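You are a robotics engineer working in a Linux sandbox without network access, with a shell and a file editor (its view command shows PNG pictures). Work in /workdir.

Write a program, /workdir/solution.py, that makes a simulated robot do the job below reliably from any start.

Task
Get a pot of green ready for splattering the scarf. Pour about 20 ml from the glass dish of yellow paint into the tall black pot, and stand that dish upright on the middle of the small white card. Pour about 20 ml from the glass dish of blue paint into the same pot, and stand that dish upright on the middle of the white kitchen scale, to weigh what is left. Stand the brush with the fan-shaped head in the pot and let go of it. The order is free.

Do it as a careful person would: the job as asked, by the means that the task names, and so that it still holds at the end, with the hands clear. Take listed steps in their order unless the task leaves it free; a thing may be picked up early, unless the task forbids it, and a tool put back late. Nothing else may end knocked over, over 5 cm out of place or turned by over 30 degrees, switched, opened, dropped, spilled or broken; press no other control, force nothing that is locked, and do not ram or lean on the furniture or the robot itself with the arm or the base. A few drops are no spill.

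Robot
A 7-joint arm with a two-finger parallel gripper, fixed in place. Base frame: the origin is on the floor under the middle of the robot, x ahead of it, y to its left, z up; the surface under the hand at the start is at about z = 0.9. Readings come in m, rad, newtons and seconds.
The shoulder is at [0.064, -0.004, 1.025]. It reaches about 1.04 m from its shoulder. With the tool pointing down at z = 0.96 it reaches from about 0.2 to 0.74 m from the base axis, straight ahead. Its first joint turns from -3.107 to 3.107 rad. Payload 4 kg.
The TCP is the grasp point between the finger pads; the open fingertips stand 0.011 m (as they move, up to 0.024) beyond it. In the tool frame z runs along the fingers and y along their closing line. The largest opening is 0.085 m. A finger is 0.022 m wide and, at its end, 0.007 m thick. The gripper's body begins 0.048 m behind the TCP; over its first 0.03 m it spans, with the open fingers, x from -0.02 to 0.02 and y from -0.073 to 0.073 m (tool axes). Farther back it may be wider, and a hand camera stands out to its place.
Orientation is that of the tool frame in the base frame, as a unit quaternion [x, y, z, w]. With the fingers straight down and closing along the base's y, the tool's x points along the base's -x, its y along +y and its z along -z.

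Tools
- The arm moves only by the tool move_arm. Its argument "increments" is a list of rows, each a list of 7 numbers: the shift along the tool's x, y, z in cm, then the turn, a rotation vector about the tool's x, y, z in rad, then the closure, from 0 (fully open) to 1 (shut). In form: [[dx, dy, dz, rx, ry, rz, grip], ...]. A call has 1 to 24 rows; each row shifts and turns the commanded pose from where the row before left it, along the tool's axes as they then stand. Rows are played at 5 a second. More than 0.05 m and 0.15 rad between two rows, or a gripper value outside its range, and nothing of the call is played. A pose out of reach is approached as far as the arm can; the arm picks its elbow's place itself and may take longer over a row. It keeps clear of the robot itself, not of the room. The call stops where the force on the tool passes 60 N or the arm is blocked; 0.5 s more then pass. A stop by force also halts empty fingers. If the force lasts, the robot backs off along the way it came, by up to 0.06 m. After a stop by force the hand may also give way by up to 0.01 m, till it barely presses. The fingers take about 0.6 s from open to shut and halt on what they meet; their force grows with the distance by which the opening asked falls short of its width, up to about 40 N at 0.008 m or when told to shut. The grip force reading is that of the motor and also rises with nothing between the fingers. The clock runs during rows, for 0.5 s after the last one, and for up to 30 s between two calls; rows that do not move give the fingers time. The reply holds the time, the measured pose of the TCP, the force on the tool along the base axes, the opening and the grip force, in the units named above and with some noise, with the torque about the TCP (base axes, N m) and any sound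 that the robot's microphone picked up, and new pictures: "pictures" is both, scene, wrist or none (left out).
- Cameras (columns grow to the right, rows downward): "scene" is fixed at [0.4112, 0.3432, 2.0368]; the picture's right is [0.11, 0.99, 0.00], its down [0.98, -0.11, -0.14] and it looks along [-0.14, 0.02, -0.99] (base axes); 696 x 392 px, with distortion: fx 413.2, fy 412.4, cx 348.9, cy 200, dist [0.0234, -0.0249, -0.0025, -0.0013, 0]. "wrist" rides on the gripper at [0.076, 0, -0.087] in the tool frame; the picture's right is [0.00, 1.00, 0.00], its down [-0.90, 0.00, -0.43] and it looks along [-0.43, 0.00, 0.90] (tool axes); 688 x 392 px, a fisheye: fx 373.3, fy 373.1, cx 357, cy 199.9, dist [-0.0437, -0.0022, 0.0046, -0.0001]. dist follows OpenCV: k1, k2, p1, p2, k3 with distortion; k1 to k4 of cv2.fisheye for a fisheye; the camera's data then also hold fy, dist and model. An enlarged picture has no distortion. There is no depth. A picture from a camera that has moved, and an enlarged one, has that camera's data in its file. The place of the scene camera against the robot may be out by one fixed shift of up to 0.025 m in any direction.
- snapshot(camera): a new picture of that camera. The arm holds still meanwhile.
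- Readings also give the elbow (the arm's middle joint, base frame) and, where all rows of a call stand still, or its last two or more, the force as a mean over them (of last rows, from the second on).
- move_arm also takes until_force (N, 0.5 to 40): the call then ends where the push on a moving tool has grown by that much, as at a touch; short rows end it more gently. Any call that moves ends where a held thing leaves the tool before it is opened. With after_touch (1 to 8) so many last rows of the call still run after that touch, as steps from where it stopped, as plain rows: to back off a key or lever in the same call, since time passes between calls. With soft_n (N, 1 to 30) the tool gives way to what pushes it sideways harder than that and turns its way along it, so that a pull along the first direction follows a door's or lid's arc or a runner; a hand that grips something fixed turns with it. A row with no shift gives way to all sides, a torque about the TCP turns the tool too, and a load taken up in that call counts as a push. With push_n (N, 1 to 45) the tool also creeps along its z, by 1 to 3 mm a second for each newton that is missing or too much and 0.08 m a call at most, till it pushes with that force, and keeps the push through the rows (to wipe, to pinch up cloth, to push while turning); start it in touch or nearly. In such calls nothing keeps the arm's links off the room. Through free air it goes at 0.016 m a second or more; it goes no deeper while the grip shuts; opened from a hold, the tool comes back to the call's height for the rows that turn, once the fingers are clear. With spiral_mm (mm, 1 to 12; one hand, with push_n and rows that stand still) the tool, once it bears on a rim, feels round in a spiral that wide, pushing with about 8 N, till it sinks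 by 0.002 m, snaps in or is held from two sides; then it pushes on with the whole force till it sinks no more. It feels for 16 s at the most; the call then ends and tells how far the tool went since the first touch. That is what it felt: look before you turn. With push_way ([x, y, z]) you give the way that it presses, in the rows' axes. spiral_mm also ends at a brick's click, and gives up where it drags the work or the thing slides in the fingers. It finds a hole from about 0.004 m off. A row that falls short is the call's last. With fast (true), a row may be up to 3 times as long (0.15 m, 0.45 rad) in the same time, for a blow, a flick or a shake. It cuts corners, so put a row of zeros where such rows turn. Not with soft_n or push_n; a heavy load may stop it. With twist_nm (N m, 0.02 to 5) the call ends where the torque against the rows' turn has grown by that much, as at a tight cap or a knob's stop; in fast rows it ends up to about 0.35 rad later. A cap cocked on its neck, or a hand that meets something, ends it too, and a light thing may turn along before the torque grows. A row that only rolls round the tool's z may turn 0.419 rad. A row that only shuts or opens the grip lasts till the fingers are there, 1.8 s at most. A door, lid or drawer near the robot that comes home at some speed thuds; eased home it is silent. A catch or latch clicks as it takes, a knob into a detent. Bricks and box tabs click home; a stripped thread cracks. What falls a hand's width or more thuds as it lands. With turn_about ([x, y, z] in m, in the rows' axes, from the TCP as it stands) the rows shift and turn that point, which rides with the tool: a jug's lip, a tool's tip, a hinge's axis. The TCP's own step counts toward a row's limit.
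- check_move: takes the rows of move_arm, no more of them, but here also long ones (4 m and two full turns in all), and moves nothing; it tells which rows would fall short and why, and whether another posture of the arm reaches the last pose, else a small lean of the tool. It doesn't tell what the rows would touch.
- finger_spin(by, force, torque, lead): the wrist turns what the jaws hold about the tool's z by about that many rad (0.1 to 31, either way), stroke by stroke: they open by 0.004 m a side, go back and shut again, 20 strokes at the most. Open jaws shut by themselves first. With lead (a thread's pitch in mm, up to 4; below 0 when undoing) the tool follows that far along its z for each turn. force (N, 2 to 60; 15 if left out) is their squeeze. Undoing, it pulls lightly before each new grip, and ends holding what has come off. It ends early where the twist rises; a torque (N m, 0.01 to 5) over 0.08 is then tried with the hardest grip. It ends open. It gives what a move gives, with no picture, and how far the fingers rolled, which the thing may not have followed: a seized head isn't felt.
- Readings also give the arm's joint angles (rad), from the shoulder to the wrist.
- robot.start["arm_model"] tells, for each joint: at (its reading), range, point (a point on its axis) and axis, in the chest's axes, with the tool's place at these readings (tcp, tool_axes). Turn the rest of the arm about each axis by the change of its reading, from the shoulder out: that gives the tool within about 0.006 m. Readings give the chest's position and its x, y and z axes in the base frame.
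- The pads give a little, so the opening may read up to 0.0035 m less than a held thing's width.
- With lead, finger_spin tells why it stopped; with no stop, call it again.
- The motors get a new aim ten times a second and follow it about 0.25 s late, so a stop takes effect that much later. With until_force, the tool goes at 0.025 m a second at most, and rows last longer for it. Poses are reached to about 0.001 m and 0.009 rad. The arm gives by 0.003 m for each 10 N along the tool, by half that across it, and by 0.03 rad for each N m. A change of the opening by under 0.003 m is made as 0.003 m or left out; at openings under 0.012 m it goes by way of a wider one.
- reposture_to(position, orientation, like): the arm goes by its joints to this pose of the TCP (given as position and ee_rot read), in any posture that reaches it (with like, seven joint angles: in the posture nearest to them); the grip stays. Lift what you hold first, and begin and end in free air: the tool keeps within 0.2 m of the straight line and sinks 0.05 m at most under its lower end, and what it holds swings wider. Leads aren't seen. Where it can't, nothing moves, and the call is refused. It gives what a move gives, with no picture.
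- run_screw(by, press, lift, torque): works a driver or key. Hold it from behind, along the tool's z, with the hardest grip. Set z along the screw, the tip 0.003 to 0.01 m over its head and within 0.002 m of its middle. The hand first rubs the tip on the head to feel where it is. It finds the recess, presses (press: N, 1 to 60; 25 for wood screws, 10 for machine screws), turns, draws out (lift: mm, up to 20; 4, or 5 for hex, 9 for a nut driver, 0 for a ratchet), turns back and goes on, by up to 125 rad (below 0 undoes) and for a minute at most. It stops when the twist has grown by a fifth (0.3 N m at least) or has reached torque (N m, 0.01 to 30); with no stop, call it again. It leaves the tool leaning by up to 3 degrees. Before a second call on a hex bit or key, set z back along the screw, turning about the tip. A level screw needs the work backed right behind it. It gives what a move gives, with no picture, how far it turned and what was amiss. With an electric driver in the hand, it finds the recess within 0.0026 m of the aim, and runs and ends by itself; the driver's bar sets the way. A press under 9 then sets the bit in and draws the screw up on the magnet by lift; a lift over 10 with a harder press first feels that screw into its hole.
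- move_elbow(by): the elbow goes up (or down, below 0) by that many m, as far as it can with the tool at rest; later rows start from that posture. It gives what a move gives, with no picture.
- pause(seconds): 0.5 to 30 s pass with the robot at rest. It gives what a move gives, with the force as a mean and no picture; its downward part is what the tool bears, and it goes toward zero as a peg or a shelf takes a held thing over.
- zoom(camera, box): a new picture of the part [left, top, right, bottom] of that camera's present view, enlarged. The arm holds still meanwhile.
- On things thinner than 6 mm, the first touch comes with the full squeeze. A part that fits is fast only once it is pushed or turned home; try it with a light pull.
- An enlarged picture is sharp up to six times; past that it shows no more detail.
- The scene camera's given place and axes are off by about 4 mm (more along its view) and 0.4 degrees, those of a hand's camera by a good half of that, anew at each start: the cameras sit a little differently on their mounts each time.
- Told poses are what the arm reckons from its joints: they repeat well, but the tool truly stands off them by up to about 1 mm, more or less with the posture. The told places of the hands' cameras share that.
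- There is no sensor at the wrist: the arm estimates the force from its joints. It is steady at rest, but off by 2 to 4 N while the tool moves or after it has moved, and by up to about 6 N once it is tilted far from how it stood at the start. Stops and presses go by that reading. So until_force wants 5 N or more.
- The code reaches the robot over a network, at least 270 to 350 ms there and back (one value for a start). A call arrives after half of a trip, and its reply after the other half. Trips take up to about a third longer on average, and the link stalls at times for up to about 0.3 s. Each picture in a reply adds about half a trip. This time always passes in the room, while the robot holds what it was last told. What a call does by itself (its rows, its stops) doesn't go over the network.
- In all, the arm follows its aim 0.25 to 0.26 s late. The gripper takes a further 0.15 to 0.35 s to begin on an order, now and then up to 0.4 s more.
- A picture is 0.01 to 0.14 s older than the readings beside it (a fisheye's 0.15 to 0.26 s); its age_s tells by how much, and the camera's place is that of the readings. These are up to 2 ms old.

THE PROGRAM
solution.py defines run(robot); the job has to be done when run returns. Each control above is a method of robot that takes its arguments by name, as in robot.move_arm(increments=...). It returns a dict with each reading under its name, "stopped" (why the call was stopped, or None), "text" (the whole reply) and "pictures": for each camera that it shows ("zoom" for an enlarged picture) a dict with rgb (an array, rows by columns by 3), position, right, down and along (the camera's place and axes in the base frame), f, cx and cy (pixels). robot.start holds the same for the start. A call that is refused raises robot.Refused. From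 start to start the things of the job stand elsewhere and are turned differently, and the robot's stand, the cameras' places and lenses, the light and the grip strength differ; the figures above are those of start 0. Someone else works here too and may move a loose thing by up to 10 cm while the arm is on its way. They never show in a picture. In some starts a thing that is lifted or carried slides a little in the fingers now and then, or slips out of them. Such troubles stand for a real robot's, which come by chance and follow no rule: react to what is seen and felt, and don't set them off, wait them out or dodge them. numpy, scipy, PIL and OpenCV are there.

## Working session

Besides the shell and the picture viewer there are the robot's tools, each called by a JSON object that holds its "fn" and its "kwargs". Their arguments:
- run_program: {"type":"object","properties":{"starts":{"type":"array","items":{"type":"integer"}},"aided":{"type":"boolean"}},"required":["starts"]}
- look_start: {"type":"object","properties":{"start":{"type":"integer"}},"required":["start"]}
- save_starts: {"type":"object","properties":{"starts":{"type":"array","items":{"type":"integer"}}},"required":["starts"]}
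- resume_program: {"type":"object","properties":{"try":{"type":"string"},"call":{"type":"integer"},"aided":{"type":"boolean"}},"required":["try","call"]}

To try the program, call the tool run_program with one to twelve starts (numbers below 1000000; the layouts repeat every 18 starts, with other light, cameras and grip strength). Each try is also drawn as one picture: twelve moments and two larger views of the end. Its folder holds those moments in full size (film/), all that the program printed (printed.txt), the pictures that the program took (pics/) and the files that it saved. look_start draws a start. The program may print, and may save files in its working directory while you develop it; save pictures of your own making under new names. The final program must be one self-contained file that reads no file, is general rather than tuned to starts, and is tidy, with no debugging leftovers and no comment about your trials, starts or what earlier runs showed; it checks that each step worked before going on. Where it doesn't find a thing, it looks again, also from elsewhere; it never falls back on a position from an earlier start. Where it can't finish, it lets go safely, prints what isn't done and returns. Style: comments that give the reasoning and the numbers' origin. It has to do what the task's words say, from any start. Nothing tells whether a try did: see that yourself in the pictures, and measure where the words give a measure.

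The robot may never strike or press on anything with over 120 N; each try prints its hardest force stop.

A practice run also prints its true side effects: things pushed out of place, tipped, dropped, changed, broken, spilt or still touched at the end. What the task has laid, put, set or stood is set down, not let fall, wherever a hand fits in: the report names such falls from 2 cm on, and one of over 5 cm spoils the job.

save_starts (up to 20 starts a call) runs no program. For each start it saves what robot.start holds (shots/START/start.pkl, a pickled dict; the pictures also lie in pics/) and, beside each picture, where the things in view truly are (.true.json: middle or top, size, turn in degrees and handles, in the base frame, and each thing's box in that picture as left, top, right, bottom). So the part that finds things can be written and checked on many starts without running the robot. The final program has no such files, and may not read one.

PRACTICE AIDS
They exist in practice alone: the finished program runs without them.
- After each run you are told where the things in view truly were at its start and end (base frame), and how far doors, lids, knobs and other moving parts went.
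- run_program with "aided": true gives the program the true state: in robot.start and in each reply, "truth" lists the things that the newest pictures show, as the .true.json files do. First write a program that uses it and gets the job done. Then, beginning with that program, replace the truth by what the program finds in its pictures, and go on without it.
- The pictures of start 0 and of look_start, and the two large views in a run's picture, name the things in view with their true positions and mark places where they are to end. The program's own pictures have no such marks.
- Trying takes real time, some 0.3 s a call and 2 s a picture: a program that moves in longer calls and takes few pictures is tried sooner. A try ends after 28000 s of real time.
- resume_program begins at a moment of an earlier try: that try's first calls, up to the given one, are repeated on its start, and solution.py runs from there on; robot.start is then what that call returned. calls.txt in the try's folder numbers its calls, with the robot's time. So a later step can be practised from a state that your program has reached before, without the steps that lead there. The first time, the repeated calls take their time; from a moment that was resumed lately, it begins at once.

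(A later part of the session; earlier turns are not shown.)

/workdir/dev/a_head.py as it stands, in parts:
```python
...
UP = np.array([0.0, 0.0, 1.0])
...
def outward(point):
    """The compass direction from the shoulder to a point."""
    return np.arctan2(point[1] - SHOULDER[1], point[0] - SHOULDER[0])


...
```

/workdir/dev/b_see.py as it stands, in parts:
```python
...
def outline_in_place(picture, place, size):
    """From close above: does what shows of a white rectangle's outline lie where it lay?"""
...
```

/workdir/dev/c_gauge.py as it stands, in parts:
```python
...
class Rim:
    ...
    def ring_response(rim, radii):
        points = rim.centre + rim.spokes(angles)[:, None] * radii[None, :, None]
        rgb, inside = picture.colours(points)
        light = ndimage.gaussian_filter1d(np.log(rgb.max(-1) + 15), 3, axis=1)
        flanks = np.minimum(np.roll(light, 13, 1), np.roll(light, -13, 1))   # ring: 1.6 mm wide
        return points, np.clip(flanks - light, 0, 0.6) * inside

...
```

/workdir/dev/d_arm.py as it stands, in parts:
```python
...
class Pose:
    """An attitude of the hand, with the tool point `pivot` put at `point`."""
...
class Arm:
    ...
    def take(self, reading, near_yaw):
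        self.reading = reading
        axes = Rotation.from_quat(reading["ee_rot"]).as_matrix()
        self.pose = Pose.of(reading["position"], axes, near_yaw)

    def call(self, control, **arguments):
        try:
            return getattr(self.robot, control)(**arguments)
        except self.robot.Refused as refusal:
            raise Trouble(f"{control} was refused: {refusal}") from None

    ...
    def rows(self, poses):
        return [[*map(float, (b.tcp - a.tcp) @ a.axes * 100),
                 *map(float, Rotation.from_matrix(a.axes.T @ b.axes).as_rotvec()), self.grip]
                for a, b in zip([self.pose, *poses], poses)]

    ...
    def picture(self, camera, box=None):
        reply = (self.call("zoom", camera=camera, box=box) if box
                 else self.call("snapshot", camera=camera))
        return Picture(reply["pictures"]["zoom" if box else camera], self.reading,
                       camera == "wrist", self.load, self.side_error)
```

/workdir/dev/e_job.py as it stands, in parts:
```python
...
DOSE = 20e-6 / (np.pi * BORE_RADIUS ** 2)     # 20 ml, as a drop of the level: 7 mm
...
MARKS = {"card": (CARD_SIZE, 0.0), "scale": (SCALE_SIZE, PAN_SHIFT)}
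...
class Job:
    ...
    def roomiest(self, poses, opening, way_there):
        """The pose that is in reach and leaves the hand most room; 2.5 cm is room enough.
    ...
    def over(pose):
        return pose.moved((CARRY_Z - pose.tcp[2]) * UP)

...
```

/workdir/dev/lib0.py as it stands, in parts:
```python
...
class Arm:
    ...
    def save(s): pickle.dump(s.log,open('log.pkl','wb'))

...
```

```bash
cd /workdir; sed -n 790,1131p solution.py; cat dev/build.sh
```

```text
        before, place = self.places[name], FINDERS[name](self.arm.picture("wrist"), **known)
        if place is None:
            raise Trouble(f"{name} is no longer where it was")
        self.places[name] = place
        if apart(place.point, before.point) > 0.015 or abs(wrap(place.yaw - before.yaw)) > 0.15:
            raise Trouble(f"{name} has been moved")
        return place

    def doubt(self, name):
        """A close view shows only part of a thing, so it sends the hand back just once."""
        if name not in self.doubted:
            self.doubted.add(name)
            raise Trouble(f"{name} seems to have been moved")

    def floor_under(self, point):
        scale = self.places.get("scale")
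        return SCALE_TOP if scale and gap_beside("scale", scale, point) == 0 else TABLE_Z

    # Choosing a pose

    def clearance(self, pose, opening):
        balls = hand_balls(opening)
        centres = pose.where(balls[:, :3])
        gaps = [np.hypot(gap_beside(name, place, centres),
                         np.maximum(centres[:, 2] - OUTLINES[name][3], 0)) - balls[:, 3]
                for name, place in self.places.items()
                if name in OUTLINES and gap_beside(name, place, pose.point) > 0]
        return np.min(gaps, initial=1.0)

    def roomiest(self, poses, opening, way_there):
        """The pose that is in reach and leaves the hand most room; 2.5 cm is room enough.

        `poses` come in the order of liking, and `way_there` gives the way to one.
        """
        rooms = np.array([self.clearance(pose, opening) for pose in poses])
        liking = np.minimum(rooms, 0.025) - np.linspace(0, 0.008, len(poses))
        for i in np.argsort(-liking):
            if rooms[i] > -0.003 and self.arm.can_follow(way_there(poses[i])):
                return poses[i]
        raise Trouble("there is no room for the hand")

    def dish_pose(self, point, lean, pivot=(0.0, 0.0, 0.0)):
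        """A dish is round, so the hand may come with any yaw."""
        turns = np.radians(sorted(range(-150, 151, 10), key=abs))
        return self.roomiest([Pose(point, outward(point) + turn, lean, 0.0, pivot) for turn in turns],
                             0.085, lambda pose: [self.over(pose), pose])

    @staticmethod
    def over(pose):
        return pose.moved((CARRY_Z - pose.tcp[2]) * UP)

    # The dishes

    def gauge(self, colour):
        """Read how the dish sits between the fingers, and return its paint's depth."""
        pose, held = self.arm.pose, bool(self.arm.load)
        # A held dish may have slid down, by as much as the pads are long.
        guesses = [Rim(pose.where(self.rim) + (self.eye_error - slide) * UP, pose.yaw,
                       self.level_lean - pose.lean) for slide in ((0.0, 0.015) if held else (0.0,))]
        for _ in range(2):
            picture = self.arm.picture("wrist", DISH_BOX)
            support, rim = max((fit_rim(picture, guess, free_pitch=held) for guess in guesses),
                               key=lambda fit: fit[0])
            if support >= 30:
                self.rim = (rim.centre - self.eye_error * UP - pose.tcp) @ pose.axes * [1, 0, 1]
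                # The pitch is read to a degree or so: small changes are mostly noise.
                change = pose.lean + rim.pitch - self.level_lean
                self.level_lean += change * np.clip(abs(change) / np.radians(3), 0.2, 1.0)
                return paint_depth(picture, rim, colour)
        raise Trouble(f"the {colour} dish does not show between the fingers")

    def foot(self):
        """The middle of a held dish's underside, in the tool frame."""
        return self.rim - DISH_HEIGHT * UP @ tool_axes(0.0, self.level_lean)

    def pick_dish(self, colour):
        dish = self.locate(colour)
        floor = self.floor_under(dish.point)
        rim_z = floor + DISH_HEIGHT
        grasp = self.dish_pose(at_height(dish.point, rim_z - RIM_OVER_TCP), LEAN)
        hover = rim_z + 0.027         # the tips are 1 cm over the rim
        self.arm.move(self.over(grasp))
        self.arm.move(grasp.at(hover), speed=0.15)
        dish = self.confirm(colour, floor=floor)
        grasp = Pose(at_height(dish.point, grasp.point[2]), grasp.yaw, LEAN)
        self.arm.move(grasp.at(hover))
        if self.arm.feel(grasp, speed=0.025):
            raise Trouble("the fingers met something on their way down")
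        # The dish stands at a known height, which tells the camera's error on its mount.
        self.rim = RIM_OVER_TCP * UP @ grasp.axes
        self.level_lean, self.eye_error = self.arm.pose.lean, 0.0
        depth = self.gauge(colour)
        self.eye_error = self.arm.pose.where(self.rim)[2] - rim_z
        self.rim -= self.eye_error * UP @ grasp.axes * [1, 0, 1]
        if colour not in self.tilts:
            if depth is None:
                raise Trouble(f"the level of the {colour} paint cannot be read")
            # Paint that has been shaken reads too high, so the lowest level counts.
            self.full[colour] = max(depth, self.full.get(colour, 0.0))
        self.taken_from = grasp.at(floor)
        self.arm.grasp("dish")
        self.arm.move(self.over(grasp), speed=LIFT_SPEED)
        del self.places[colour]

    def check_grip(self, colour):
        """A dish that hangs by its rim, or askew, is stood down to be gripped afresh."""
        self.gauge(colour)
        rim_height = (tool_axes(0.0, self.level_lean) @ self.rim)[2]
        if rim_height < RIM_OVER_TCP - 0.012 or abs(self.level_lean - LEAN) > np.radians(12):
            self.put_back()
            self.places[colour] = Place(self.taken_from.point)
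            raise Trouble(f"the {colour} dish had slid in the fingers")

    def pouring(self, pot, yaw, swing, tilt):
        """The dish tilted towards `yaw + swing`, about its lip on that side.

        The lip is 6 mm past the pot's middle, so paint that creeps down the glass
        before it drops falls inside too, and high enough for the level dish's foot.
        """
        level, way = tool_axes(yaw, self.level_lean), yaw + swing
        axes = Rotation.from_rotvec(tilt * heading(way + np.pi / 2)).as_matrix() @ level
        return Pose.of(at_height(pot.point, POT_TOP + DISH_HEIGHT + 0.014) + 0.006 * heading(way),
                       axes, yaw, pivot=self.rim + DISH_RADIUS * heading(way) @ level)

    def pour(self, colour):
        self.check_grip(colour)
        pot = self.locate("pot")
        rest = self.full[colour] + DOSE
        tilt = self.tilts.get(colour) or tilt_for(rest)
        # Tilting sideways keeps the wrist in reach.  For a far pot the hand points more
        # outwards, and the lip is chosen to one side, still well clear of the finger.
        for turn, swing in np.radians([(90, 0), (-90, 0), (65, 25), (-65, -25), (120, 0), (-120, 0)]):
            yaw = outward(pot.point) + turn
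            if self.arm.can_follow([self.pouring(pot, yaw, swing, t) for t in (0.0, tilt + 0.15)]):
                break
        else:
            raise Trouble("the pot is out of reach for pouring")
        self.arm.move(self.pouring(pot, yaw, swing, 0.0))
        self.check_grip(colour)
        for _ in range(3):
            pot = self.confirm("pot", least=0.46)     # the dish hides half of it
            level_before = self.level_lean
            self.arm.move(self.pouring(pot, yaw, swing, 0.0))
            self.tilts[colour] = tilt
            self.arm.move(self.pouring(pot, yaw, swing, tilt), spin=0.22)
            self.arm.wait(5.0)        # the stream has thinned to drips by then
            self.arm.move(self.pouring(pot, yaw, swing, 0.0), spin=0.26)
            self.arm.wait(3.0)        # for the last drips, and for the level to settle
            depth = self.gauge(colour)
            if level_before - self.level_lean > np.radians(3):
                continue              # the dish turned back in the grip, so it tilted too little
            # Stirred paint reads up to 5 ml too full, while the tilt doses to about 2 ml.
            # So only a gross shortfall is made up for, and by halves.
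            if depth is None or depth > rest - 0.4 * DOSE:
                break
            tilt += (tilt_for(rest) - tilt_for(depth)) / 2
        self.dosed.add(colour)

    def set_down(self, pose, mark=None):
        """Lower the load from 3 cm above `pose` until it bears on something, and let go."""
        self.arm.move(self.over(pose))
        self.arm.move(pose.moved(0.03 * UP), speed=0.15)
        if mark and not outline_in_place(self.arm.picture("wrist"), self.places[mark], MARKS[mark][0]):
            self.doubt(mark)
        if not self.arm.feel(pose.moved(-0.015 * UP)):
            raise Trouble("there is nothing to set it down on")
        self.arm.fingers(0.0 if self.arm.load == "dish" else BRUSH_GRIP)

    def middle_of(self, mark):
        place = self.locate(mark)
        return place.point + MARKS[mark][1] * heading(place.yaw)

    def stand_dish(self, colour, mark):
        middle = self.middle_of(mark)
        self.gauge(colour)
        stand = self.dish_pose(middle, self.level_lean, self.foot())
        self.set_down(stand, mark)
        self.places[colour] = Place(middle)
        self.level_lean = self.arm.pose.lean
        depth = self.gauge(colour)
        self.arm.move(self.over(stand))
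        return depth

    def use_dish(self, colour, mark):
        if not self.arm.load:
            self.pick_dish(colour)
        if colour not in self.dosed:
            self.pour(colour)
        depth = self.stand_dish(colour, mark)
        middle = self.middle_of(mark)
        dish = find_dish(self.arm.picture("wrist"), colour, middle[2])
        if dish is None or apart(dish.point, middle) > 0.012:
            raise Trouble(f"the {colour} dish is not on the middle of the {mark}")
        amount = f"about {20 * (depth - self.full[colour]) / DOSE:.0f} ml" if depth else "nearly all"
        print(f"By its level, {amount} of the {colour} is poured; the dish stands "
              f"{1000 * apart(dish.point, middle):.0f} mm from the middle of the {mark}.")

    # The brush

    def pick_brush(self):
        """Grip the handle near its tail, with the head on the camera's side.

        Then the fingers stay outside the pot, and leaning back turns the head down.
        """
        def grasp(brush, yaw, lean, from_tail):
            spot = brush.point + (from_tail - BRUSH_LENGTH / 2) * heading(brush.yaw)
            return Pose(at_height(spot, TABLE_Z), yaw + wrap(brush.yaw - yaw), lean,
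                        pivot=(0.0, 0.0, 0.023))      # the tips of nearly shut fingers

        def lookout(pose):
            return Pose(at_height(brush.point, CARRY_Z + 0.01), pose.yaw, np.radians(12))

        brush = self.locate("brush")
        turn = wrap(brush.yaw - outward(brush.point))
        turns = [turn] if abs(turn) < 2.6 else [turn, turn - np.sign(turn) * 2 * np.pi]
        pose = self.roomiest([grasp(brush, outward(brush.point) + turn, lean, from_tail)
                              for turn in turns for from_tail in (0.035, 0.022, 0.048)
                              for lean in np.radians([12, 0, -12])],
                             0.034, lambda pose: [lookout(pose), self.over(pose), pose])
        from_tail = BRUSH_LENGTH / 2 - apart(pose.point, brush.point)
        self.arm.move(lookout(pose))
        brush = self.confirm("brush")
        pose = grasp(brush, pose.yaw, pose.lean, from_tail)
        self.arm.grip = BRUSH_GRIP
        self.arm.move(self.over(pose))
        self.arm.move(pose.at(TABLE_Z + 0.018), speed=0.15)
        if not tail_in_place(self.arm.picture("wrist"), brush):
            self.doubt("brush")
        # The handle is only 7 mm thick, so the table is felt for; beyond its edge there is none.
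        touched = self.arm.feel(pose.at(TABLE_Z - 0.008))
        self.arm.move(self.arm.pose.moved(0.002 * UP) if touched else pose.at(TABLE_Z + 0.003))
        self.taken_from = self.arm.pose
        head = brush.point + BRUSH_LENGTH / 2 * heading(brush.yaw)
        self.head = (head - self.arm.pose.tcp) @ self.arm.pose.axes * [1, 0, 1]
        self.arm.grasp("brush")
        self.arm.move(self.over(pose), speed=LIFT_SPEED)

    def way_into_pot(self, pot, turn, radius):
        """Turn the brush head down, nearer the robot if need be, and bring it into the pot.

        It ends 12 degrees off upright with its head off the middle, which is
        near to how it will lean on the rim, so that it hardly moves when let go.
        """
        yaw, flat = outward(pot.point) + turn, self.taken_from.lean
        turning = SHOULDER + min(radius, apart(pot.point, SHOULDER)) * heading(outward(pot.point))
        heads = [at_height(turning, POT_TOP + 0.035)] + [
            at_height(pot.point, z) + ahead * heading(yaw) for z, ahead in (
                (POT_TOP + 0.025, -0.008), (POT_FLOOR + 0.05, 0.009), (POT_FLOOR - 0.015, 0.021))]
        return [Pose(heads[0], yaw, flat, pivot=self.head)] + [
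            Pose(head, yaw, flat - np.radians(78), pivot=self.head) for head in heads]

    def stand_brush(self):
        if not self.arm.load:
            self.pick_brush()
        pot = self.locate("pot")
        ways = (self.way_into_pot(pot, turn, radius) for radius in (0.46, 0.38)
                for turn in np.radians([-120, 120, -90, 90, -150, 150]))
        way = next((way for way in ways if self.arm.can_follow(way)), None)
        if way is None:
            raise Trouble("the pot is out of reach for the brush")
        flat, upright, above, inside, bottom = way
        for pose in (flat, upright, above):
            self.arm.move(pose)
        self.arm.move(inside, speed=0.08)
        self.arm.feel(bottom, speed=0.02)
        if self.arm.pose.where(self.head)[2] > POT_FLOOR + 0.03:     # allows for a slide in the grip
            raise Trouble("the brush does not come down on the pot's floor")
        if not wall_hides_handle(self.arm.picture("wrist"), pot):
            raise Trouble("the brush is not inside the pot")
        self.arm.fingers(0.3)
        self.arm.wait(1.0)
        back = self.arm.pose.moved(-0.08 * self.arm.pose.axes[:, 2])
        self.arm.move(back, speed=0.1)
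        self.arm.grip = 0.0
        self.arm.move(back.at(LOOK_Z))
        self.back_off()
        pot = self.locate("pot")
        if not handle_in_mouth(self.arm.picture("wrist"), pot):
            raise Trouble("the brush does not stand in the pot")
        print("The brush stands in the pot.")

    # Getting out of trouble

    def back_off(self):
        """Straight up to free air, with a dish level again; empty fingers open only there."""
        pose, load = self.arm.pose, self.arm.load
        lowest = pose.where(self.head)[2] if load == "brush" else pose.tcp[2] - 0.03
        rise = max(CARRY_Z - 0.03 - lowest, 0.0)
        free = Pose(pose.tcp + rise * UP, pose.yaw, self.level_lean if load == "dish" else pose.lean)
        if not self.arm.can_follow([free]):       # then slant towards the middle of the reach
            away = 0.04 * np.sign(0.45 - apart(pose.tcp, SHOULDER)) * heading(outward(pose.tcp))
            self.arm.move(pose.moved(away + 0.04 * UP), speed=LIFT_SPEED)
            free = free.moved(away)
        self.arm.move(free, speed=0.12)
        if not load and self.arm.grip:
            self.arm.fingers(0.0)
        # A hand that lies on its back can be brought upright only near the robot.
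        if self.arm.pose.lean < -np.radians(30):
            pose = self.arm.pose
            inward = SHOULDER + min(apart(pose.tcp, SHOULDER), 0.42) * heading(outward(pose.tcp))
            for lean in (pose.lean, 0.0):
                self.arm.move(Pose(at_height(inward, max(pose.tcp[2], LOOK_Z)), pose.yaw, lean))

    def put_back(self):
        """Set the load down where it was taken from."""
        if self.arm.load:
            pose = self.taken_from
            if self.arm.load == "dish":
                pose = Pose(pose.point, pose.yaw, self.level_lean, pivot=self.foot())
            self.arm.move(self.arm.pose.at(max(self.arm.pose.tcp[2], LOOK_Z)))
            self.set_down(pose)
            self.arm.move(self.over(pose))

    def attempt(self, step, *arguments, tries=8):
        """Do a step, beginning it anew after a trouble; tell whether it got done."""
        for count in range(tries):
            try:
                if count:
                    self.back_off()
                if count == 4:        # a trouble that lasts may come from the grip
                    self.put_back()
                step(*arguments)
                return True
            except Trouble as trouble:
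                print(f"Trouble: {trouble}.")
                if isinstance(trouble, Lost):
                    break
        return False


def run(robot):
    job = Job(robot)
    job.survey()
    # The brush comes last, as it would stand in the way of pouring.
    steps = (("pouring the yellow and standing its dish on the card", job.use_dish, "yellow", "card"),
             ("pouring the blue and standing its dish on the scale", job.use_dish, "blue", "scale"),
             ("standing the brush in the pot", job.stand_brush))
    for what, step, *arguments in steps:
        if job.arm.load or not job.attempt(step, *arguments):     # each step needs an empty hand
            print(f"Not done: {what}.")
            job.attempt(job.back_off, tries=2)
            job.attempt(job.put_back, tries=3)
#!/bin/bash
cd /workdir/dev
if [ "$1" = dev ]; then cat a_head.py b_see.py c_gauge.py d_arm.py e_job.py z_rec.py $2 > ../solution.py
else cat a_head.py b_see.py c_gauge.py d_arm.py e_job.py > ../solution.py; fi
python3 -c "import ast;ast.parse(open('../solution.py').read())" && wc -l ../solution.py
```

```bash
cd /workdir/dev; grep -n '.\{101,\}' a_head.py b_see.py c_gauge.py d_arm.py e_job.py; python3 -m pyflakes ../solution.py 2>&1 | head; cat z_x6.py
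```

```text
c_gauge.py:35:        response = ndimage.gaussian_filter1d(ring_response(rim, radii)[1], 0.6 * grain / step, axis=1)
d_arm.py:100:            self.take(self.call("move_arm", increments=self.rows(poses), pictures="none", **options),
d_arm.py:109:        for _ in range(3):            # an arm that fell short may get there with its elbow elsewhere
e_job.py:158:        return self.roomiest([Pose(point, outward(point) + turn, lean, 0.0, pivot) for turn in turns],
e_job.py:245:        for turn, swing in np.radians([(90, 0), (-90, 0), (65, 25), (-65, -25), (120, 0), (-120, 0)]):
e_job.py:276:        if mark and not outline_in_place(self.arm.picture("wrist"), self.places[mark], MARKS[mark][0]):
e_job.py:307:        amount = f"about {20 * (depth - self.full[colour]) / DOSE:.0f} ml" if depth else "nearly all"
e_job.py:379:        if self.arm.pose.where(self.head)[2] > POT_FLOOR + 0.03:     # allows for a slide in the grip
e_job.py:402:        free = Pose(pose.tcp + rise * UP, pose.yaw, self.level_lean if load == "dish" else pose.lean)
e_job.py:448:    steps = (("pouring the yellow and standing its dish on the card", job.use_dish, "yellow", "card"),
python3.13: No module named pyflakes

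def _run(robot):
    job = Job(robot)
    job.survey()
    job.attempt(job.use_dish, "yellow", "scale")
    sc = job.places["scale"]
    p = job.arm.picture("wrist")
    u, v = p.pixels(sc.point - 0.085 * heading(sc.yaw))
    job.arm.picture("wrist", [int(max(u - 80, 0)), int(max(v - 60, 0)), int(min(u + 80, 688)), int(min(v + 60, 392))])
```

```bash
cd /workdir/dev; python3 - <<'E'
def sub(f,a,b):
    s=open(f).read(); assert s.count(a)==1,(f,a); open(f,'w').write(s.replace(a,b))
sub('c_gauge.py','''        response = ndimage.gaussian_filter1d(ring_response(rim, radii)[1], 0.6 * grain / step, axis=1)
''','''        _, response = ring_response(rim, radii)
        response = ndimage.gaussian_filter1d(response, 0.6 * grain / step, axis=1)
''')
sub('d_arm.py','''            self.take(self.call("move_arm", increments=self.rows(poses), pictures="none", **options),
                      poses[len(poses) // 2].yaw)
''','''            reading = self.call("move_arm", increments=self.rows(poses), pictures="none", **options)
            self.take(reading, poses[len(poses) // 2].yaw)
''')
sub('d_arm.py','''        for _ in range(3):            # an arm that fell short may get there with its elbow elsewhere
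''','''        for _ in range(3):            # if it falls short, it may get there with the elbow elsewhere
''')
sub('e_job.py','''        return self.roomiest([Pose(point, outward(point) + turn, lean, 0.0, pivot) for turn in turns],
                             0.085, lambda pose: [self.over(pose), pose])
''','''        poses = [Pose(point, outward(point) + turn, lean, pivot=pivot) for turn in turns]
        return self.roomiest(poses, 0.085, lambda pose: [self.over(pose), pose])
''')
sub('e_job.py','''        for turn, swing in np.radians([(90, 0), (-90, 0), (65, 25), (-65, -25), (120, 0), (-120, 0)]):
''','''        for turn, swing in np.radians([(90, 0), (-90, 0), (65, 25), (-65, -25),
                                       (120, 0), (-120, 0)]):
''')
sub('e_job.py','''        if mark and not outline_in_place(self.arm.picture("wrist"), self.places[mark], MARKS[mark][0]):
''','''        if mark and not outline_in_place(self.arm.picture("wrist"), self.places[mark],
                                         MARKS[mark][0]):
''')
sub('e_job.py','''        amount = f"about {20 * (depth - self.full[colour]) / DOSE:.0f} ml" if depth else "nearly all"
''','''        amount = f"about {20 * (depth - self.full[colour]) / DOSE:.0f} ml" if depth else "most"
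''')
sub('e_job.py','''POT_FLOOR + 0.03:     # allows for a slide in the grip
''','''POT_FLOOR + 0.03:     # it may slide in the grip
''')
sub('e_job.py','''        free = Pose(pose.tcp + rise * UP, pose.yaw, self.level_lean if load == "dish" else pose.lean)
''','''        lean = self.level_lean if load == "dish" else pose.lean
        free = Pose(pose.tcp + rise * UP, pose.yaw, lean)
''')
sub('e_job.py','''    steps = (("pouring the yellow and standing its dish on the card", job.use_dish, "yellow", "card"),
             ("pouring the blue and standing its dish on the scale", job.use_dish, "blue", "scale"),
             ("standing the brush in the pot", job.stand_brush))
''','''    steps = (
        ("pouring the yellow and standing its dish on the card", job.use_dish, "yellow", "card"),
        ("pouring the blue and standing its dish on the scale", job.use_dish, "blue", "scale"),
        ("standing the brush in the pot", job.stand_brush))
''')
E
grep -n '.\{101,\}' a_head.py b_see.py c_gauge.py d_arm.py e_job.py; ./build.sh dev z_x6.py; cat z_rec.py
```

```text
1181 ../solution.py


# ---- development only: record every call
import pickle, time, traceback
_run = run
class _Rec:
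    def __init__(s, robot):
        s._r = robot; s.start = robot.start; s.Refused = robot.Refused; s.log = [dict(name='start', kw={}, rep=robot.start, at='')]
    def __getattr__(s, name):
        f = getattr(s._r, name)
        def g(**kw):
            at = '>'.join('%s:%d' % (x.name, x.lineno) for x in traceback.extract_stack()[:-1] if x.name not in ('call', 'attempt', 'run', '<module>', 'glide') and 'solution' in x.filename)
            rep = f(**kw)
            s.log.append(dict(name=name, kw=kw, rep=rep, at=at))
            return rep
        return g
_gauge = Job.gauge
def _g(self, colour):
    d = _gauge(self, colour)
    print('  gauge t=%.0f %s %s rim %s lean %.1f depth %s' % (self.arm.reading['clock'], traceback.extract_stack()[-2].name, colour, np.round(self.rim * 1000, 1), np.degrees(self.level_lean), d and round(d * 1000, 1)))
    return d
Job.gauge = _g
def run(robot):
    r = _Rec(robot)
    try:
        _run(r)
        for e in r.log[::-1]:
            t = [t for t in e['rep'].get('truth') or [] if t['name'] == 'kitchen scale pan']
            if t: break
        pic = Picture(robot.start['pictures']['scene'], robot.start, False)
        sc = find_scale(Picture(r.snapshot(camera='scene')['pictures']['scene'], r.log[-2]['rep'] if 'elbow' in r.log[-2]['rep'] else robot.start, False)) or find_scale(pic)
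        if sc:
            u, v = pic.pixels(sc.point)
            r.zoom(camera='scene', box=[int(max(u - 60, 0)), int(max(v - 60, 0)), int(min(u + 60, 696)), int(min(v + 60, 392))])
    finally:
        pickle.dump(r.log, open('log.pkl', 'wb'))
```

{"fn": "run_program", "kwargs": {"starts": [2,7,11], "aided": true}}

```text
start 2: the program ran to its end; ended at 98 s after 46 calls; force stops 0; side effects: none; picture: runs/020_start2/film.png
truly, at the start (base frame, m): yellow paint dish middle [0.472, 0.321, 0.918], turned -87.0 degrees; brush pot middle [0.365, 0.386, 0.962], turned 132.0 degrees; blank gift card middle [0.487, 0.067, 0.9], turned -63.0 degrees; blue paint dish middle [0.3, 0.503, 0.918], turned 158.0 degrees; kitchen scale pan top [0.126, 0.578, 0.918], turned -45.0 degrees; fan brush middle [0.299, 0.274, 0.904], turned -65.0 degrees
truly, at the end (base frame, m): yellow paint dish middle [0.123, 0.578, 0.936], turned -91.0 degrees; brush pot middle [0.365, 0.386, 0.962], turned 132.0 degrees; blank gift card middle [0.487, 0.067, 0.9], turned -63.0 degrees; blue paint dish middle [0.3, 0.503, 0.918], turned 158.0 degrees; kitchen scale pan top [0.126, 0.578, 0.918], turned -45.0 degrees; fan brush middle [0.299, 0.274, 0.904], turned -65.0 degrees; kitchen scale tare button middle [0.091, 0.466, 0.919], slid to -0.0 (shut 0.0, open 0.002); kitchen scale middle [0.113, 0.566, 0.909], turned -45.0 degrees
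truly, parts that move: kitchen scale tare button slides from 0 (shut) to 2 (open) mm: -0 at the start, -0 to -0 on the way, -0 at the end
  gauge t=24 pick_dish yellow rim [ 0.6  0.  -1.4] lean 20.0 depth 14.3
  gauge t=32 check_grip yellow rim [ 1.2 -0.  -3.5] lean 20.2 depth 14.2
  gauge t=41 check_grip yellow rim [ 2.1 -0.  -3.6] lean 20.2 depth 14.7
  gauge t=66 pour yellow rim [ 2.2 -0.  -3.6] lean 20.3 depth 21.5
  gauge t=72 stand_dish yellow rim [ 1.4 -0.  -3.3] lean 20.4 depth 21.4
  gauge t=89 stand_dish yellow rim [ 1.7 -0.  -4.2] lean 20.1 depth 21.6
By its level, about 21 ml of the yellow is poured; the dish stands 3 mm from the middle of the scale.

start 7: the program ran to its end; ended at 116 s after 60 calls; force stops 0; side effects: none; picture: runs/020_start7/film.png
truly, at the start (base frame, m): yellow paint dish middle [0.536, 0.249, 0.918], turned 124.0 degrees; brush pot middle [0.375, 0.339, 0.962], turned -165.0 degrees; blank gift card middle [0.635, -0.062, 0.9], turned 68.0 degrees; blue paint dish middle [0.302, 0.452, 0.918], turned -123.0 degrees; kitchen scale pan top [0.161, 0.543, 0.918], turned -45.0 degrees; fan brush middle [0.277, 0.254, 0.904], turned -39.0 degrees; kitchen scale tare button middle [0.127, 0.431, 0.919], slid to -0.0 (shut 0.0, open 0.002); kitchen scale middle [0.148, 0.53, 0.909], turned -45.0 degrees
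truly, at the end (base frame, m): yellow paint dish middle [0.162, 0.544, 0.936], turned -172.0 degrees; brush pot middle [0.375, 0.339, 0.962], turned -165.0 degrees; blank gift card middle [0.635, -0.062, 0.9], turned 68.0 degrees; blue paint dish middle [0.302, 0.452, 0.918], turned -123.0 degrees; kitchen scale pan top [0.161, 0.543, 0.918], turned -45.0 degrees; fan brush middle [0.277, 0.254, 0.904], turned -39.0 degrees; kitchen scale tare button middle [0.127, 0.431, 0.919], slid to -0.0 (shut 0.0, open 0.002); kitchen scale middle [0.148, 0.53, 0.909], turned -45.0 degrees
truly, parts that move: kitchen scale tare button slides from 0 (shut) to 2 (open) mm: -0 at the start, -0 to -0 on the way, -0 at the end
  gauge t=22 pick_dish yellow rim [ 1.8  0.  -5.2] lean 19.7 depth 14.3
Trouble: the dish has slipped out of the fingers.
  gauge t=44 pick_dish yellow rim [ 3.6  0.  -4.5] lean 19.7 depth 13.1
  gauge t=52 check_grip yellow rim [ 3.7  0.  -3.6] lean 20.3 depth 13.2
  gauge t=61 check_grip yellow rim [ 3.1  0.  -4.9] lean 20.5 depth 13.5
  gauge t=85 pour yellow rim [ 2.1  0.  -4.1] lean 20.5 depth 21.8
  gauge t=89 stand_dish yellow rim [ 2.3  0.  -3.9] lean 20.5 depth 21.3
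  gauge t=106 stand_dish yellow rim [ 1.9  0.  -4.7] lean 20.4 depth 21.6
By its level, about 21 ml of the yellow is poured; the dish stands 1 mm from the middle of the scale.

start 11: the program ran to its end; ended at 94 s after 46 calls; force stops 0; side effects: none; picture: runs/020_start11/film.png
truly, at the start (base frame, m): yellow paint dish middle [0.532, 0.251, 0.918], turned 141.0 degrees; brush pot middle [0.419, 0.38, 0.962], turned 172.0 degrees; blank gift card middle [0.568, 0.012, 0.9], turned -14.0 degrees; blue paint dish middle [0.276, 0.448, 0.918], turned -67.0 degrees; kitchen scale pan top [0.126, 0.578, 0.918], turned -45.0 degrees; fan brush middle [0.329, 0.219, 0.904], turned 128.0 degrees
truly, at the end (base frame, m): yellow paint dish middle [0.127, 0.581, 0.936], turned -164.0 degrees; brush pot middle [0.419, 0.38, 0.962], turned 172.0 degrees; blank gift card middle [0.568, 0.012, 0.9], turned -14.0 degrees; blue paint dish middle [0.276, 0.448, 0.918], turned -67.0 degrees; kitchen scale pan top [0.126, 0.578, 0.918], turned -45.0 degrees; fan brush middle [0.329, 0.219, 0.904], turned 128.0 degrees; kitchen scale tare button middle [0.091, 0.466, 0.919], slid to -0.0 (shut 0.0, open 0.002); kitchen scale middle [0.113, 0.566, 0.909], turned -45.0 degrees
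truly, parts that move: kitchen scale tare button slides from 0 (shut) to 2 (open) mm: -0 at the start, -0 to -0 on the way, -0 at the end
  gauge t=24 pick_dish yellow rim [ 2.4 -0.  -8. ] lean 20.4 depth 14.3
  gauge t=31 check_grip yellow rim [ 1.7  0.  -5.1] lean 20.8 depth 14.1
  gauge t=40 check_grip yellow rim [ 1.4  0.  -5.2] lean 20.8 depth 14.7
  gauge t=64 pour yellow rim [ 1.3  0.  -5.7] lean 20.8 depth 22.1
  gauge t=69 stand_dish yellow rim [ 1.   0.  -5.2] lean 20.8 depth 21.6
  gauge t=86 stand_dish yellow rim [ 1.1  0.  -5.9] lean 20.8 depth 22.1
By its level, about 22 ml of the yellow is poured; the dish stands 5 mm from the middle of the scale.
```

```bash
cd /workdir; for s in 2 7 11; do ls runs/020_start$s/pics | grep png | tail -3; done; python3 - <<'E'
from PIL import Image
import glob
ims=[]
for s in (2,7,11):
    fs=sorted(glob.glob(f'runs/020_start{s}/pics/*zoom*.png'))
    ims.append(Image.open(fs[-2]).convert('RGB').resize((480,360)))
W=Image.new('RGB',(1440,360))
for i,im in enumerate(ims): W.paste(im,(480*i,0))
W.save('m.png')
E
cd dev; ./build.sh
```

```text
056_zoom.png
057_scene.png
058_zoom.png
074_zoom.png
075_scene.png
076_zoom.png
056_zoom.png
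057_scene.png
058_zoom.png
1136 ../solution.py
```

View /workdir/m.png

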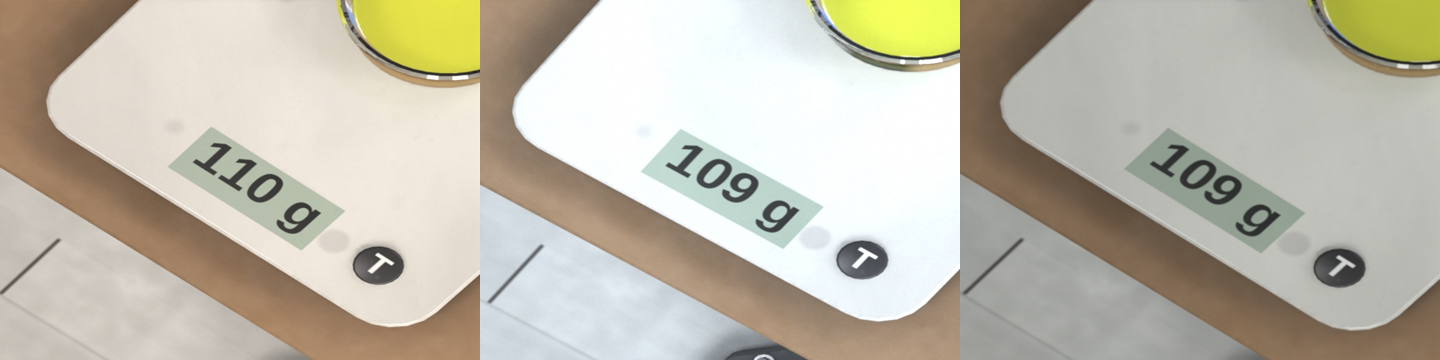

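{"fn": "run_program", "kwargs": {"starts": [200,201,202,203,204,205,206,207,208]}}

```text
start 200: the program ran to its end; ended at 274 s after 121 calls; force stops 0; side effects: none; picture: runs/021_start200/film.png
truly, at the start (base frame, m): yellow paint dish middle [0.472, 0.321, 0.918], turned -87.0 degrees; brush pot middle [0.365, 0.386, 0.962], turned 132.0 degrees; blank gift card middle [0.487, 0.067, 0.9], turned -63.0 degrees; blue paint dish middle [0.3, 0.503, 0.918], turned 158.0 degrees; kitchen scale pan top [0.126, 0.578, 0.918], turned -45.0 degrees; fan brush middle [0.299, 0.274, 0.904], turned -65.0 degrees
truly, at the end (base frame, m): yellow paint dish middle [0.49, 0.073, 0.919], turned -155.0 degrees; brush pot middle [0.365, 0.386, 0.962], turned 132.0 degrees; blank gift card middle [0.487, 0.067, 0.9], turned -63.0 degrees; blue paint dish middle [0.124, 0.582, 0.936], turned -141.0 degrees; kitchen scale pan top [0.126, 0.578, 0.918], turned -45.0 degrees; fan brush middle [0.359, 0.405, 0.995], turned -71.0 degrees; kitchen scale tare button middle [0.091, 0.466, 0.919], slid to -0.0 (shut 0.0, open 0.002); kitchen scale middle [0.113, 0.566, 0.909], turned -45.0 degrees
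truly, parts that move: kitchen scale tare button slides from 0 (shut) to 2 (open) mm: -0 at the start, -0 to -0 on the way, -0 at the end
By its level, about 20 ml of the yellow is poured; the dish stands 6 mm from the middle of the card.
By its level, about 20 ml of the blue is poured; the dish stands 4 mm from the middle of the scale.
The brush stands in the pot.

start 201: the program ran to its end; ended at 258 s after 120 calls; force stops 0; side effects: none; picture: runs/021_start201/film.png
truly, at the start (base frame, m): yellow paint dish middle [0.468, 0.296, 0.918], turned 55.0 degrees; brush pot middle [0.382, 0.413, 0.962], turned -163.0 degrees; blank gift card middle [0.588, 0.062, 0.9], turned -173.0 degrees; blue paint dish middle [0.237, 0.533, 0.918], turned 152.0 degrees; kitchen scale pan top [0.09, 0.614, 0.918], turned -45.0 degrees; fan brush middle [0.371, 0.23, 0.904], turned 138.0 degrees; kitchen scale tare button middle [0.056, 0.501, 0.919], slid to -0.0 (shut 0.0, open 0.002); kitchen scale middle [0.078, 0.601, 0.909], turned -45.0 degrees
truly, at the end (base frame, m): yellow paint dish middle [0.588, 0.064, 0.919], turned 22.0 degrees; brush pot middle [0.382, 0.413, 0.962], turned -163.0 degrees; blank gift card middle [0.588, 0.062, 0.9], turned -173.0 degrees; blue paint dish middle [0.09, 0.614, 0.936], turned 142.0 degrees; kitchen scale pan top [0.09, 0.614, 0.918], turned -45.0 degrees; fan brush middle [0.372, 0.432, 0.997], turned -63.0 degrees; kitchen scale tare button middle [0.056, 0.501, 0.919], slid to -0.0 (shut 0.0, open 0.002); kitchen scale middle [0.078, 0.601, 0.909], turned -45.0 degrees
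truly, parts that move: kitchen scale tare button slides from 0 (shut) to 2 (open) mm: -0 at the start, -0 to -0 on the way, -0 at the end
By its level, about 20 ml of the yellow is poured; the dish stands 2 mm from the middle of the card.
By its level, about 17 ml of the blue is poured; the dish stands 1 mm from the middle of the scale.
The brush stands in the pot.

start 202: the program ran to its end; ended at 290 s after 136 calls; force stops 0; side effects: none; picture: runs/021_start202/film.png
truly, at the start (base frame, m): yellow paint dish middle [0.576, -0.085, 0.918], turned 83.0 degrees; brush pot middle [0.57, 0.035, 0.962], turned -22.0 degrees; blank gift card middle [0.503, -0.264, 0.9], turned 139.0 degrees; blue paint dish middle [0.583, 0.182, 0.918], turned 175.0 degrees; kitchen scale pan top [0.498, 0.37, 0.918], turned -90.0 degrees; fan brush middle [0.405, 0.047, 0.904], turned 100.0 degrees; kitchen scale tare button middle [0.394, 0.315, 0.919], slid to -0.0 (shut 0.0, open 0.002); kitchen scale middle [0.48, 0.37, 0.909], turned -90.0 degrees
truly, at the end (base frame, m): yellow paint dish middle [0.503, -0.263, 0.919], turned 14.0 degrees; brush pot middle [0.57, 0.035, 0.962], turned -22.0 degrees; blank gift card middle [0.503, -0.264, 0.9], turned 139.0 degrees; blue paint dish middle [0.496, 0.369, 0.936], turned -164.0 degrees; kitchen scale pan top [0.498, 0.37, 0.918], turned -90.0 degrees; fan brush middle [0.575, 0.053, 0.995], turned -115.0 degrees; kitchen scale tare button middle [0.394, 0.315, 0.919], slid to -0.0 (shut 0.0, open 0.002); kitchen scale middle [0.48, 0.37, 0.909], turned -90.0 degrees
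truly, parts that move: kitchen scale tare button slides from 0 (shut) to 2 (open) mm: -0 at the start, -0 to -0 on the way, -0 at the end
By its level, about 23 ml of the yellow is poured; the dish stands 2 mm from the middle of the card.
By its level, about 20 ml of the blue is poured; the dish stands 1 mm from the middle of the scale.
Trouble: the brush has slipped out of the fingers.
The brush stands in the pot.

start 203: the program ran to its end; ended at 280 s after 133 calls; force stops 0; side effects: none; picture: runs/021_start203/film.png
truly, at the start (base frame, m): yellow paint dish middle [0.536, 0.219, 0.918], turned 144.0 degrees; brush pot middle [0.394, 0.34, 0.962], turned 89.0 degrees; blank gift card middle [0.56, -0.013, 0.9], turned 178.0 degrees; blue paint dish middle [0.258, 0.425, 0.918], turned 82.0 degrees; kitchen scale pan top [0.126, 0.508, 0.918], turned -45.0 degrees; fan brush middle [0.39, 0.15, 0.904], turned -28.0 degrees
truly, at the end (base frame, m): yellow paint dish middle [0.563, -0.01, 0.919], turned 118.0 degrees; brush pot middle [0.394, 0.34, 0.962], turned 89.0 degrees; blank gift card middle [0.56, -0.013, 0.9], turned 178.0 degrees; blue paint dish middle [0.126, 0.511, 0.936], turned 69.0 degrees; kitchen scale pan top [0.126, 0.508, 0.918], turned -45.0 degrees; fan brush middle [0.391, 0.358, 0.995], turned -74.0 degrees; kitchen scale tare button middle [0.091, 0.395, 0.919], slid to -0.0 (shut 0.0, open 0.002); kitchen scale middle [0.113, 0.495, 0.909], turned -45.0 degrees
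truly, parts that move: kitchen scale tare button slides from 0 (shut) to 2 (open) mm: -0 at the start, -0 to -0 on the way, -0 at the end
By its level, about 22 ml of the yellow is poured; the dish stands 4 mm from the middle of the card.
By its level, about 21 ml of the blue is poured; the dish stands 4 mm from the middle of the scale.
Trouble: brush seems to have been moved.
The brush stands in the pot.

start 204: the program ran to its end; ended at 305 s after 141 calls; force stops 0; side effects: none; picture: runs/021_start204/film.png
truly, at the start (base frame, m): yellow paint dish middle [0.451, -0.135, 0.918], turned -173.0 degrees; brush pot middle [0.449, 0.061, 0.962], turned 100.0 degrees; blank gift card middle [0.483, -0.428, 0.9], turned 72.0 degrees; blue paint dish middle [0.485, 0.212, 0.918], turned -44.0 degrees; kitchen scale pan top [0.448, 0.37, 0.918], turned -90.0 degrees; fan brush middle [0.336, -0.076, 0.904], turned 94.0 degrees
truly, at the end (base frame, m): yellow paint dish middle [0.485, -0.429, 0.919], turned 151.0 degrees; brush pot middle [0.449, 0.061, 0.962], turned 100.0 degrees; blank gift card middle [0.483, -0.428, 0.9], turned 72.0 degrees; blue paint dish middle [0.45, 0.372, 0.936], turned -47.0 degrees; kitchen scale pan top [0.448, 0.37, 0.918], turned -90.0 degrees; fan brush middle [0.457, 0.08, 0.996], turned -106.0 degrees; kitchen scale tare button middle [0.344, 0.315, 0.919], slid to -0.0 (shut 0.0, open 0.002); kitchen scale middle [0.43, 0.37, 0.909], turned -90.0 degrees
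truly, parts that move: kitchen scale tare button slides from 0 (shut) to 2 (open) mm: -0 at the start, -0 to -0 on the way, -0 at the end
By its level, about 23 ml of the yellow is poured; the dish stands 2 mm from the middle of the card.
By its level, about 20 ml of the blue is poured; the dish stands 4 mm from the middle of the scale.
Trouble: the brush has slipped out of the fingers.
The brush stands in the pot.

start 205: the program ran to its end; ended at 268 s after 120 calls; force stops 0; side effects: none; picture: runs/021_start205/film.png
truly, at the start (base frame, m): yellow paint dish middle [0.536, 0.249, 0.918], turned 124.0 degrees; brush pot middle [0.375, 0.34, 0.962], turned -165.0 degrees; blank gift card middle [0.635, -0.062, 0.9], turned 68.0 degrees; blue paint dish middle [0.302, 0.452, 0.918], turned -123.0 degrees; kitchen scale pan top [0.161, 0.543, 0.918], turned -45.0 degrees; fan brush middle [0.277, 0.254, 0.904], turned -38.0 degrees
truly, at the end (base frame, m): yellow paint dish middle [0.636, -0.061, 0.919], turned 90.0 degrees; brush pot middle [0.375, 0.34, 0.962], turned -165.0 degrees; blank gift card middle [0.635, -0.062, 0.9], turned 68.0 degrees; blue paint dish middle [0.162, 0.544, 0.936], turned -55.0 degrees; kitchen scale pan top [0.161, 0.543, 0.918], turned -45.0 degrees; fan brush middle [0.37, 0.355, 0.994], turned -73.0 degrees; kitchen scale tare button middle [0.126, 0.431, 0.919], slid to -0.0 (shut 0.0, open 0.002); kitchen scale middle [0.148, 0.53, 0.909], turned -45.0 degrees
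truly, parts that move: kitchen scale tare button slides from 0 (shut) to 2 (open) mm: -0 at the start, -0 to -0 on the way, -0 at the end
By its level, about 21 ml of the yellow is poured; the dish stands 2 mm from the middle of the card.
By its level, about 17 ml of the blue is poured; the dish stands 2 mm from the middle of the scale.
The brush stands in the pot.

start 206: the program ran to its end; ended at 272 s after 120 calls; force stops 0; side effects: none; picture: runs/021_start206/film.png
truly, at the start (base frame, m): yellow paint dish middle [0.489, 0.338, 0.918], turned 137.0 degrees; brush pot middle [0.339, 0.432, 0.962], turned 122.0 degrees; blank gift card middle [0.645, -0.04, 0.9], turned -95.0 degrees; blue paint dish middle [0.25, 0.488, 0.918], turned -132.0 degrees; kitchen scale pan top [0.126, 0.578, 0.918], turned -45.0 degrees; fan brush middle [0.443, 0.158, 0.904], turned 118.0 degrees; kitchen scale tare button middle [0.091, 0.466, 0.919], slid to -0.0 (shut 0.0, open 0.002); kitchen scale middle [0.113, 0.566, 0.909], turned -45.0 degrees
truly, at the end (base frame, m): yellow paint dish middle [0.648, -0.04, 0.919], turned 95.0 degrees; brush pot middle [0.339, 0.432, 0.962], turned 122.0 degrees; blank gift card middle [0.645, -0.04, 0.9], turned -95.0 degrees; blue paint dish middle [0.127, 0.581, 0.936], turned -57.0 degrees; kitchen scale pan top [0.126, 0.578, 0.918], turned -45.0 degrees; fan brush middle [0.329, 0.448, 0.994], turned -58.0 degrees; kitchen scale tare button middle [0.091, 0.466, 0.919], slid to -0.0 (shut 0.0, open 0.002); kitchen scale middle [0.113, 0.566, 0.909], turned -45.0 degrees
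truly, parts that move: kitchen scale tare button slides from 0 (shut) to 2 (open) mm: -0 at the start, -0 to -0 on the way, -0 at the end
By its level, about 21 ml of the yellow is poured; the dish stands 3 mm from the middle of the card.
By its level, about 20 ml of the blue is poured; the dish stands 4 mm from the middle of the scale.
The brush stands in the pot.

start 207: the program ran to its end; ended at 259 s after 121 calls; force stops 0; side effects: none; picture: runs/021_start207/film.png
truly, at the start (base frame, m): yellow paint dish middle [0.546, 0.292, 0.918], turned 36.0 degrees; brush pot middle [0.435, 0.398, 0.962], turned 130.0 degrees; blank gift card middle [0.655, 0.106, 0.9], turned 63.0 degrees; blue paint dish middle [0.29, 0.467, 0.918], turned -129.0 degrees; kitchen scale pan top [0.161, 0.543, 0.918], turned -45.0 degrees; fan brush middle [0.282, 0.253, 0.904], turned 131.0 degrees
truly, at the end (base frame, m): yellow paint dish middle [0.657, 0.109, 0.919], turned 15.0 degrees; brush pot middle [0.435, 0.398, 0.962], turned 130.0 degrees; blank gift card middle [0.655, 0.106, 0.9], turned 63.0 degrees; blue paint dish middle [0.159, 0.542, 0.936], turned -163.0 degrees; kitchen scale pan top [0.161, 0.543, 0.918], turned -45.0 degrees; fan brush middle [0.43, 0.416, 0.995], turned -75.0 degrees; kitchen scale tare button middle [0.126, 0.431, 0.919], slid to -0.0 (shut 0.0, open 0.002); kitchen scale middle [0.148, 0.53, 0.909], turned -45.0 degrees
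truly, parts that move: kitchen scale tare button slides from 0 (shut) to 2 (open) mm: -0 at the start, -0 to -0 on the way, -0 at the end
By its level, about 20 ml of the yellow is poured; the dish stands 3 mm from the middle of the card.
By its level, about 19 ml of the blue is poured; the dish stands 2 mm from the middle of the scale.
The brush stands in the pot.

start 208: the program ran to its end; ended at 305 s after 139 calls; force stops 0; side effects: none; picture: runs/021_start208/film.png
truly, at the start (base frame, m): yellow paint dish middle [0.472, 0.249, 0.918], turned -154.0 degrees; brush pot middle [0.36, 0.338, 0.962], turned 142.0 degrees; blank gift card middle [0.501, 0.103, 0.9], turned -151.0 degrees; blue paint dish middle [0.206, 0.429, 0.918], turned -121.0 degrees; kitchen scale pan top [0.09, 0.543, 0.918], turned -45.0 degrees; fan brush middle [0.313, 0.227, 0.904], turned -36.0 degrees; kitchen scale tare button middle [0.056, 0.431, 0.919], slid to -0.0 (shut 0.0, open 0.002); kitchen scale middle [0.078, 0.53, 0.909], turned -45.0 degrees
truly, at the end (base frame, m): yellow paint dish middle [0.502, 0.104, 0.919], turned -152.0 degrees; brush pot middle [0.36, 0.338, 0.962], turned 142.0 degrees; blank gift card middle [0.501, 0.103, 0.9], turned -151.0 degrees; blue paint dish middle [0.088, 0.543, 0.936], turned -116.0 degrees; kitchen scale pan top [0.09, 0.543, 0.918], turned -45.0 degrees; fan brush middle [0.357, 0.357, 0.995], turned -72.0 degrees; kitchen scale tare button middle [0.056, 0.431, 0.919], slid to -0.0 (shut 0.0, open 0.002); kitchen scale middle [0.078, 0.53, 0.909], turned -45.0 degrees
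truly, parts that move: kitchen scale tare button slides from 0 (shut) to 2 (open) mm: -0 at the start, -0 to -0 on the way, -0 at the end
By its level, about 21 ml of the yellow is poured; the dish stands 2 mm from the middle of the card.
By its level, about 21 ml of the blue is poured; the dish stands 2 mm from the middle of the scale.
Trouble: the brush has slipped out of the fingers.
The brush stands in the pot.
```

```bash
cd /workdir; md5sum solution.py; ls runs | tail -12; ls runs/021_start200; ls runs/021_start200/pics | grep png | tr '\n' ' '; sed -n 1,125p runs/021_start200/calls.txt | cut -c1-110 | tail -70
```

```text
6d27146fa63efab5e954911397d27a20  solution.py
020_start11
020_start2
020_start7
021_start200
021_start201
021_start202
021_start203
021_start204
021_start205
021_start206
021_start207
021_start208
calls.txt
film
film.png
pics
printed.txt
solution.py
000_scene.png 000_wrist.png 004_wrist.png 009_wrist.png 013_zoom.png 017_zoom.png 019_wrist.png 023_zoom.png 024_wrist.png 034_zoom.png 038_wrist.png 039_zoom.png 044_wrist.png 051_zoom.png 055_wrist.png 056_wrist.png 059_wrist.png 064_wrist.png 067_zoom.png 071_zoom.png 074_wrist.png 077_zoom.png 078_wrist.png 087_zoom.png 090_wrist.png 091_zoom.png 095_wrist.png 101_zoom.png 105_wrist.png 106_wrist.png 108_wrist.png 112_wrist.png 115_wrist.png 125_wrist.png 137_wrist.png 149_wrist.png 150_wrist.png 52 116.8 s zoom
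53 118.9 s move_arm
54 124.0 s move_arm
55 124.4 s zoom
56 127.4 s move_arm
57 127.8 s snapshot
58 128.5 s check_move
59 133.2 s move_arm
60 133.6 s zoom
61 134.2 s snapshot
62 135.9 s move_arm
63 141.6 s move_arm
64 147.5 s pause
65 152.4 s move_arm
66 156.2 s pause
67 156.6 s zoom
68 160.4 s move_arm
69 160.9 s snapshot
70 161.8 s zoom
71 162.5 s check_move
72 164.8 s move_arm
73 167.0 s move_arm
74 167.4 s snapshot
75 171.5 s move_arm
76 174.4 s move_arm
77 176.6 s move_arm
78 178.7 s move_arm
79 179.1 s zoom
80 181.4 s move_arm
81 183.5 s move_arm
82 183.9 s snapshot
83 184.8 s snapshot
84 188.6 s move_arm
85 189.0 s snapshot
86 190.5 s check_move
87 196.2 s move_arm
88 196.6 s snapshot
89 199.5 s move_arm
90 202.0 s move_arm
91 202.4 s snapshot
92 206.0 s move_arm
93 207.9 s move_arm
94 209.4 s move_arm
95 211.5 s move_arm
96 216.8 s move_arm
97 220.3 s move_arm
98 223.8 s move_arm
99 224.2 s snapshot
100 224.8 s check_move
101 228.5 s move_arm
102 232.3 s move_arm
103 236.7 s move_arm
104 238.2 s move_arm
105 241.0 s move_arm
106 244.6 s move_arm
107 247.0 s move_arm
108 248.8 s move_arm
109 249.1 s snapshot
110 251.4 s move_arm
111 253.3 s pause
112 255.6 s move_arm
113 257.5 s move_arm
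114 257.8 s check_move
115 259.3 s move_arm
116 260.9 s move_arm
117 265.5 s move_arm
118 269.0 s move_arm
119 272.5 s move_arm
120 272.8 s snapshot
121 273.4 s snapshot
```

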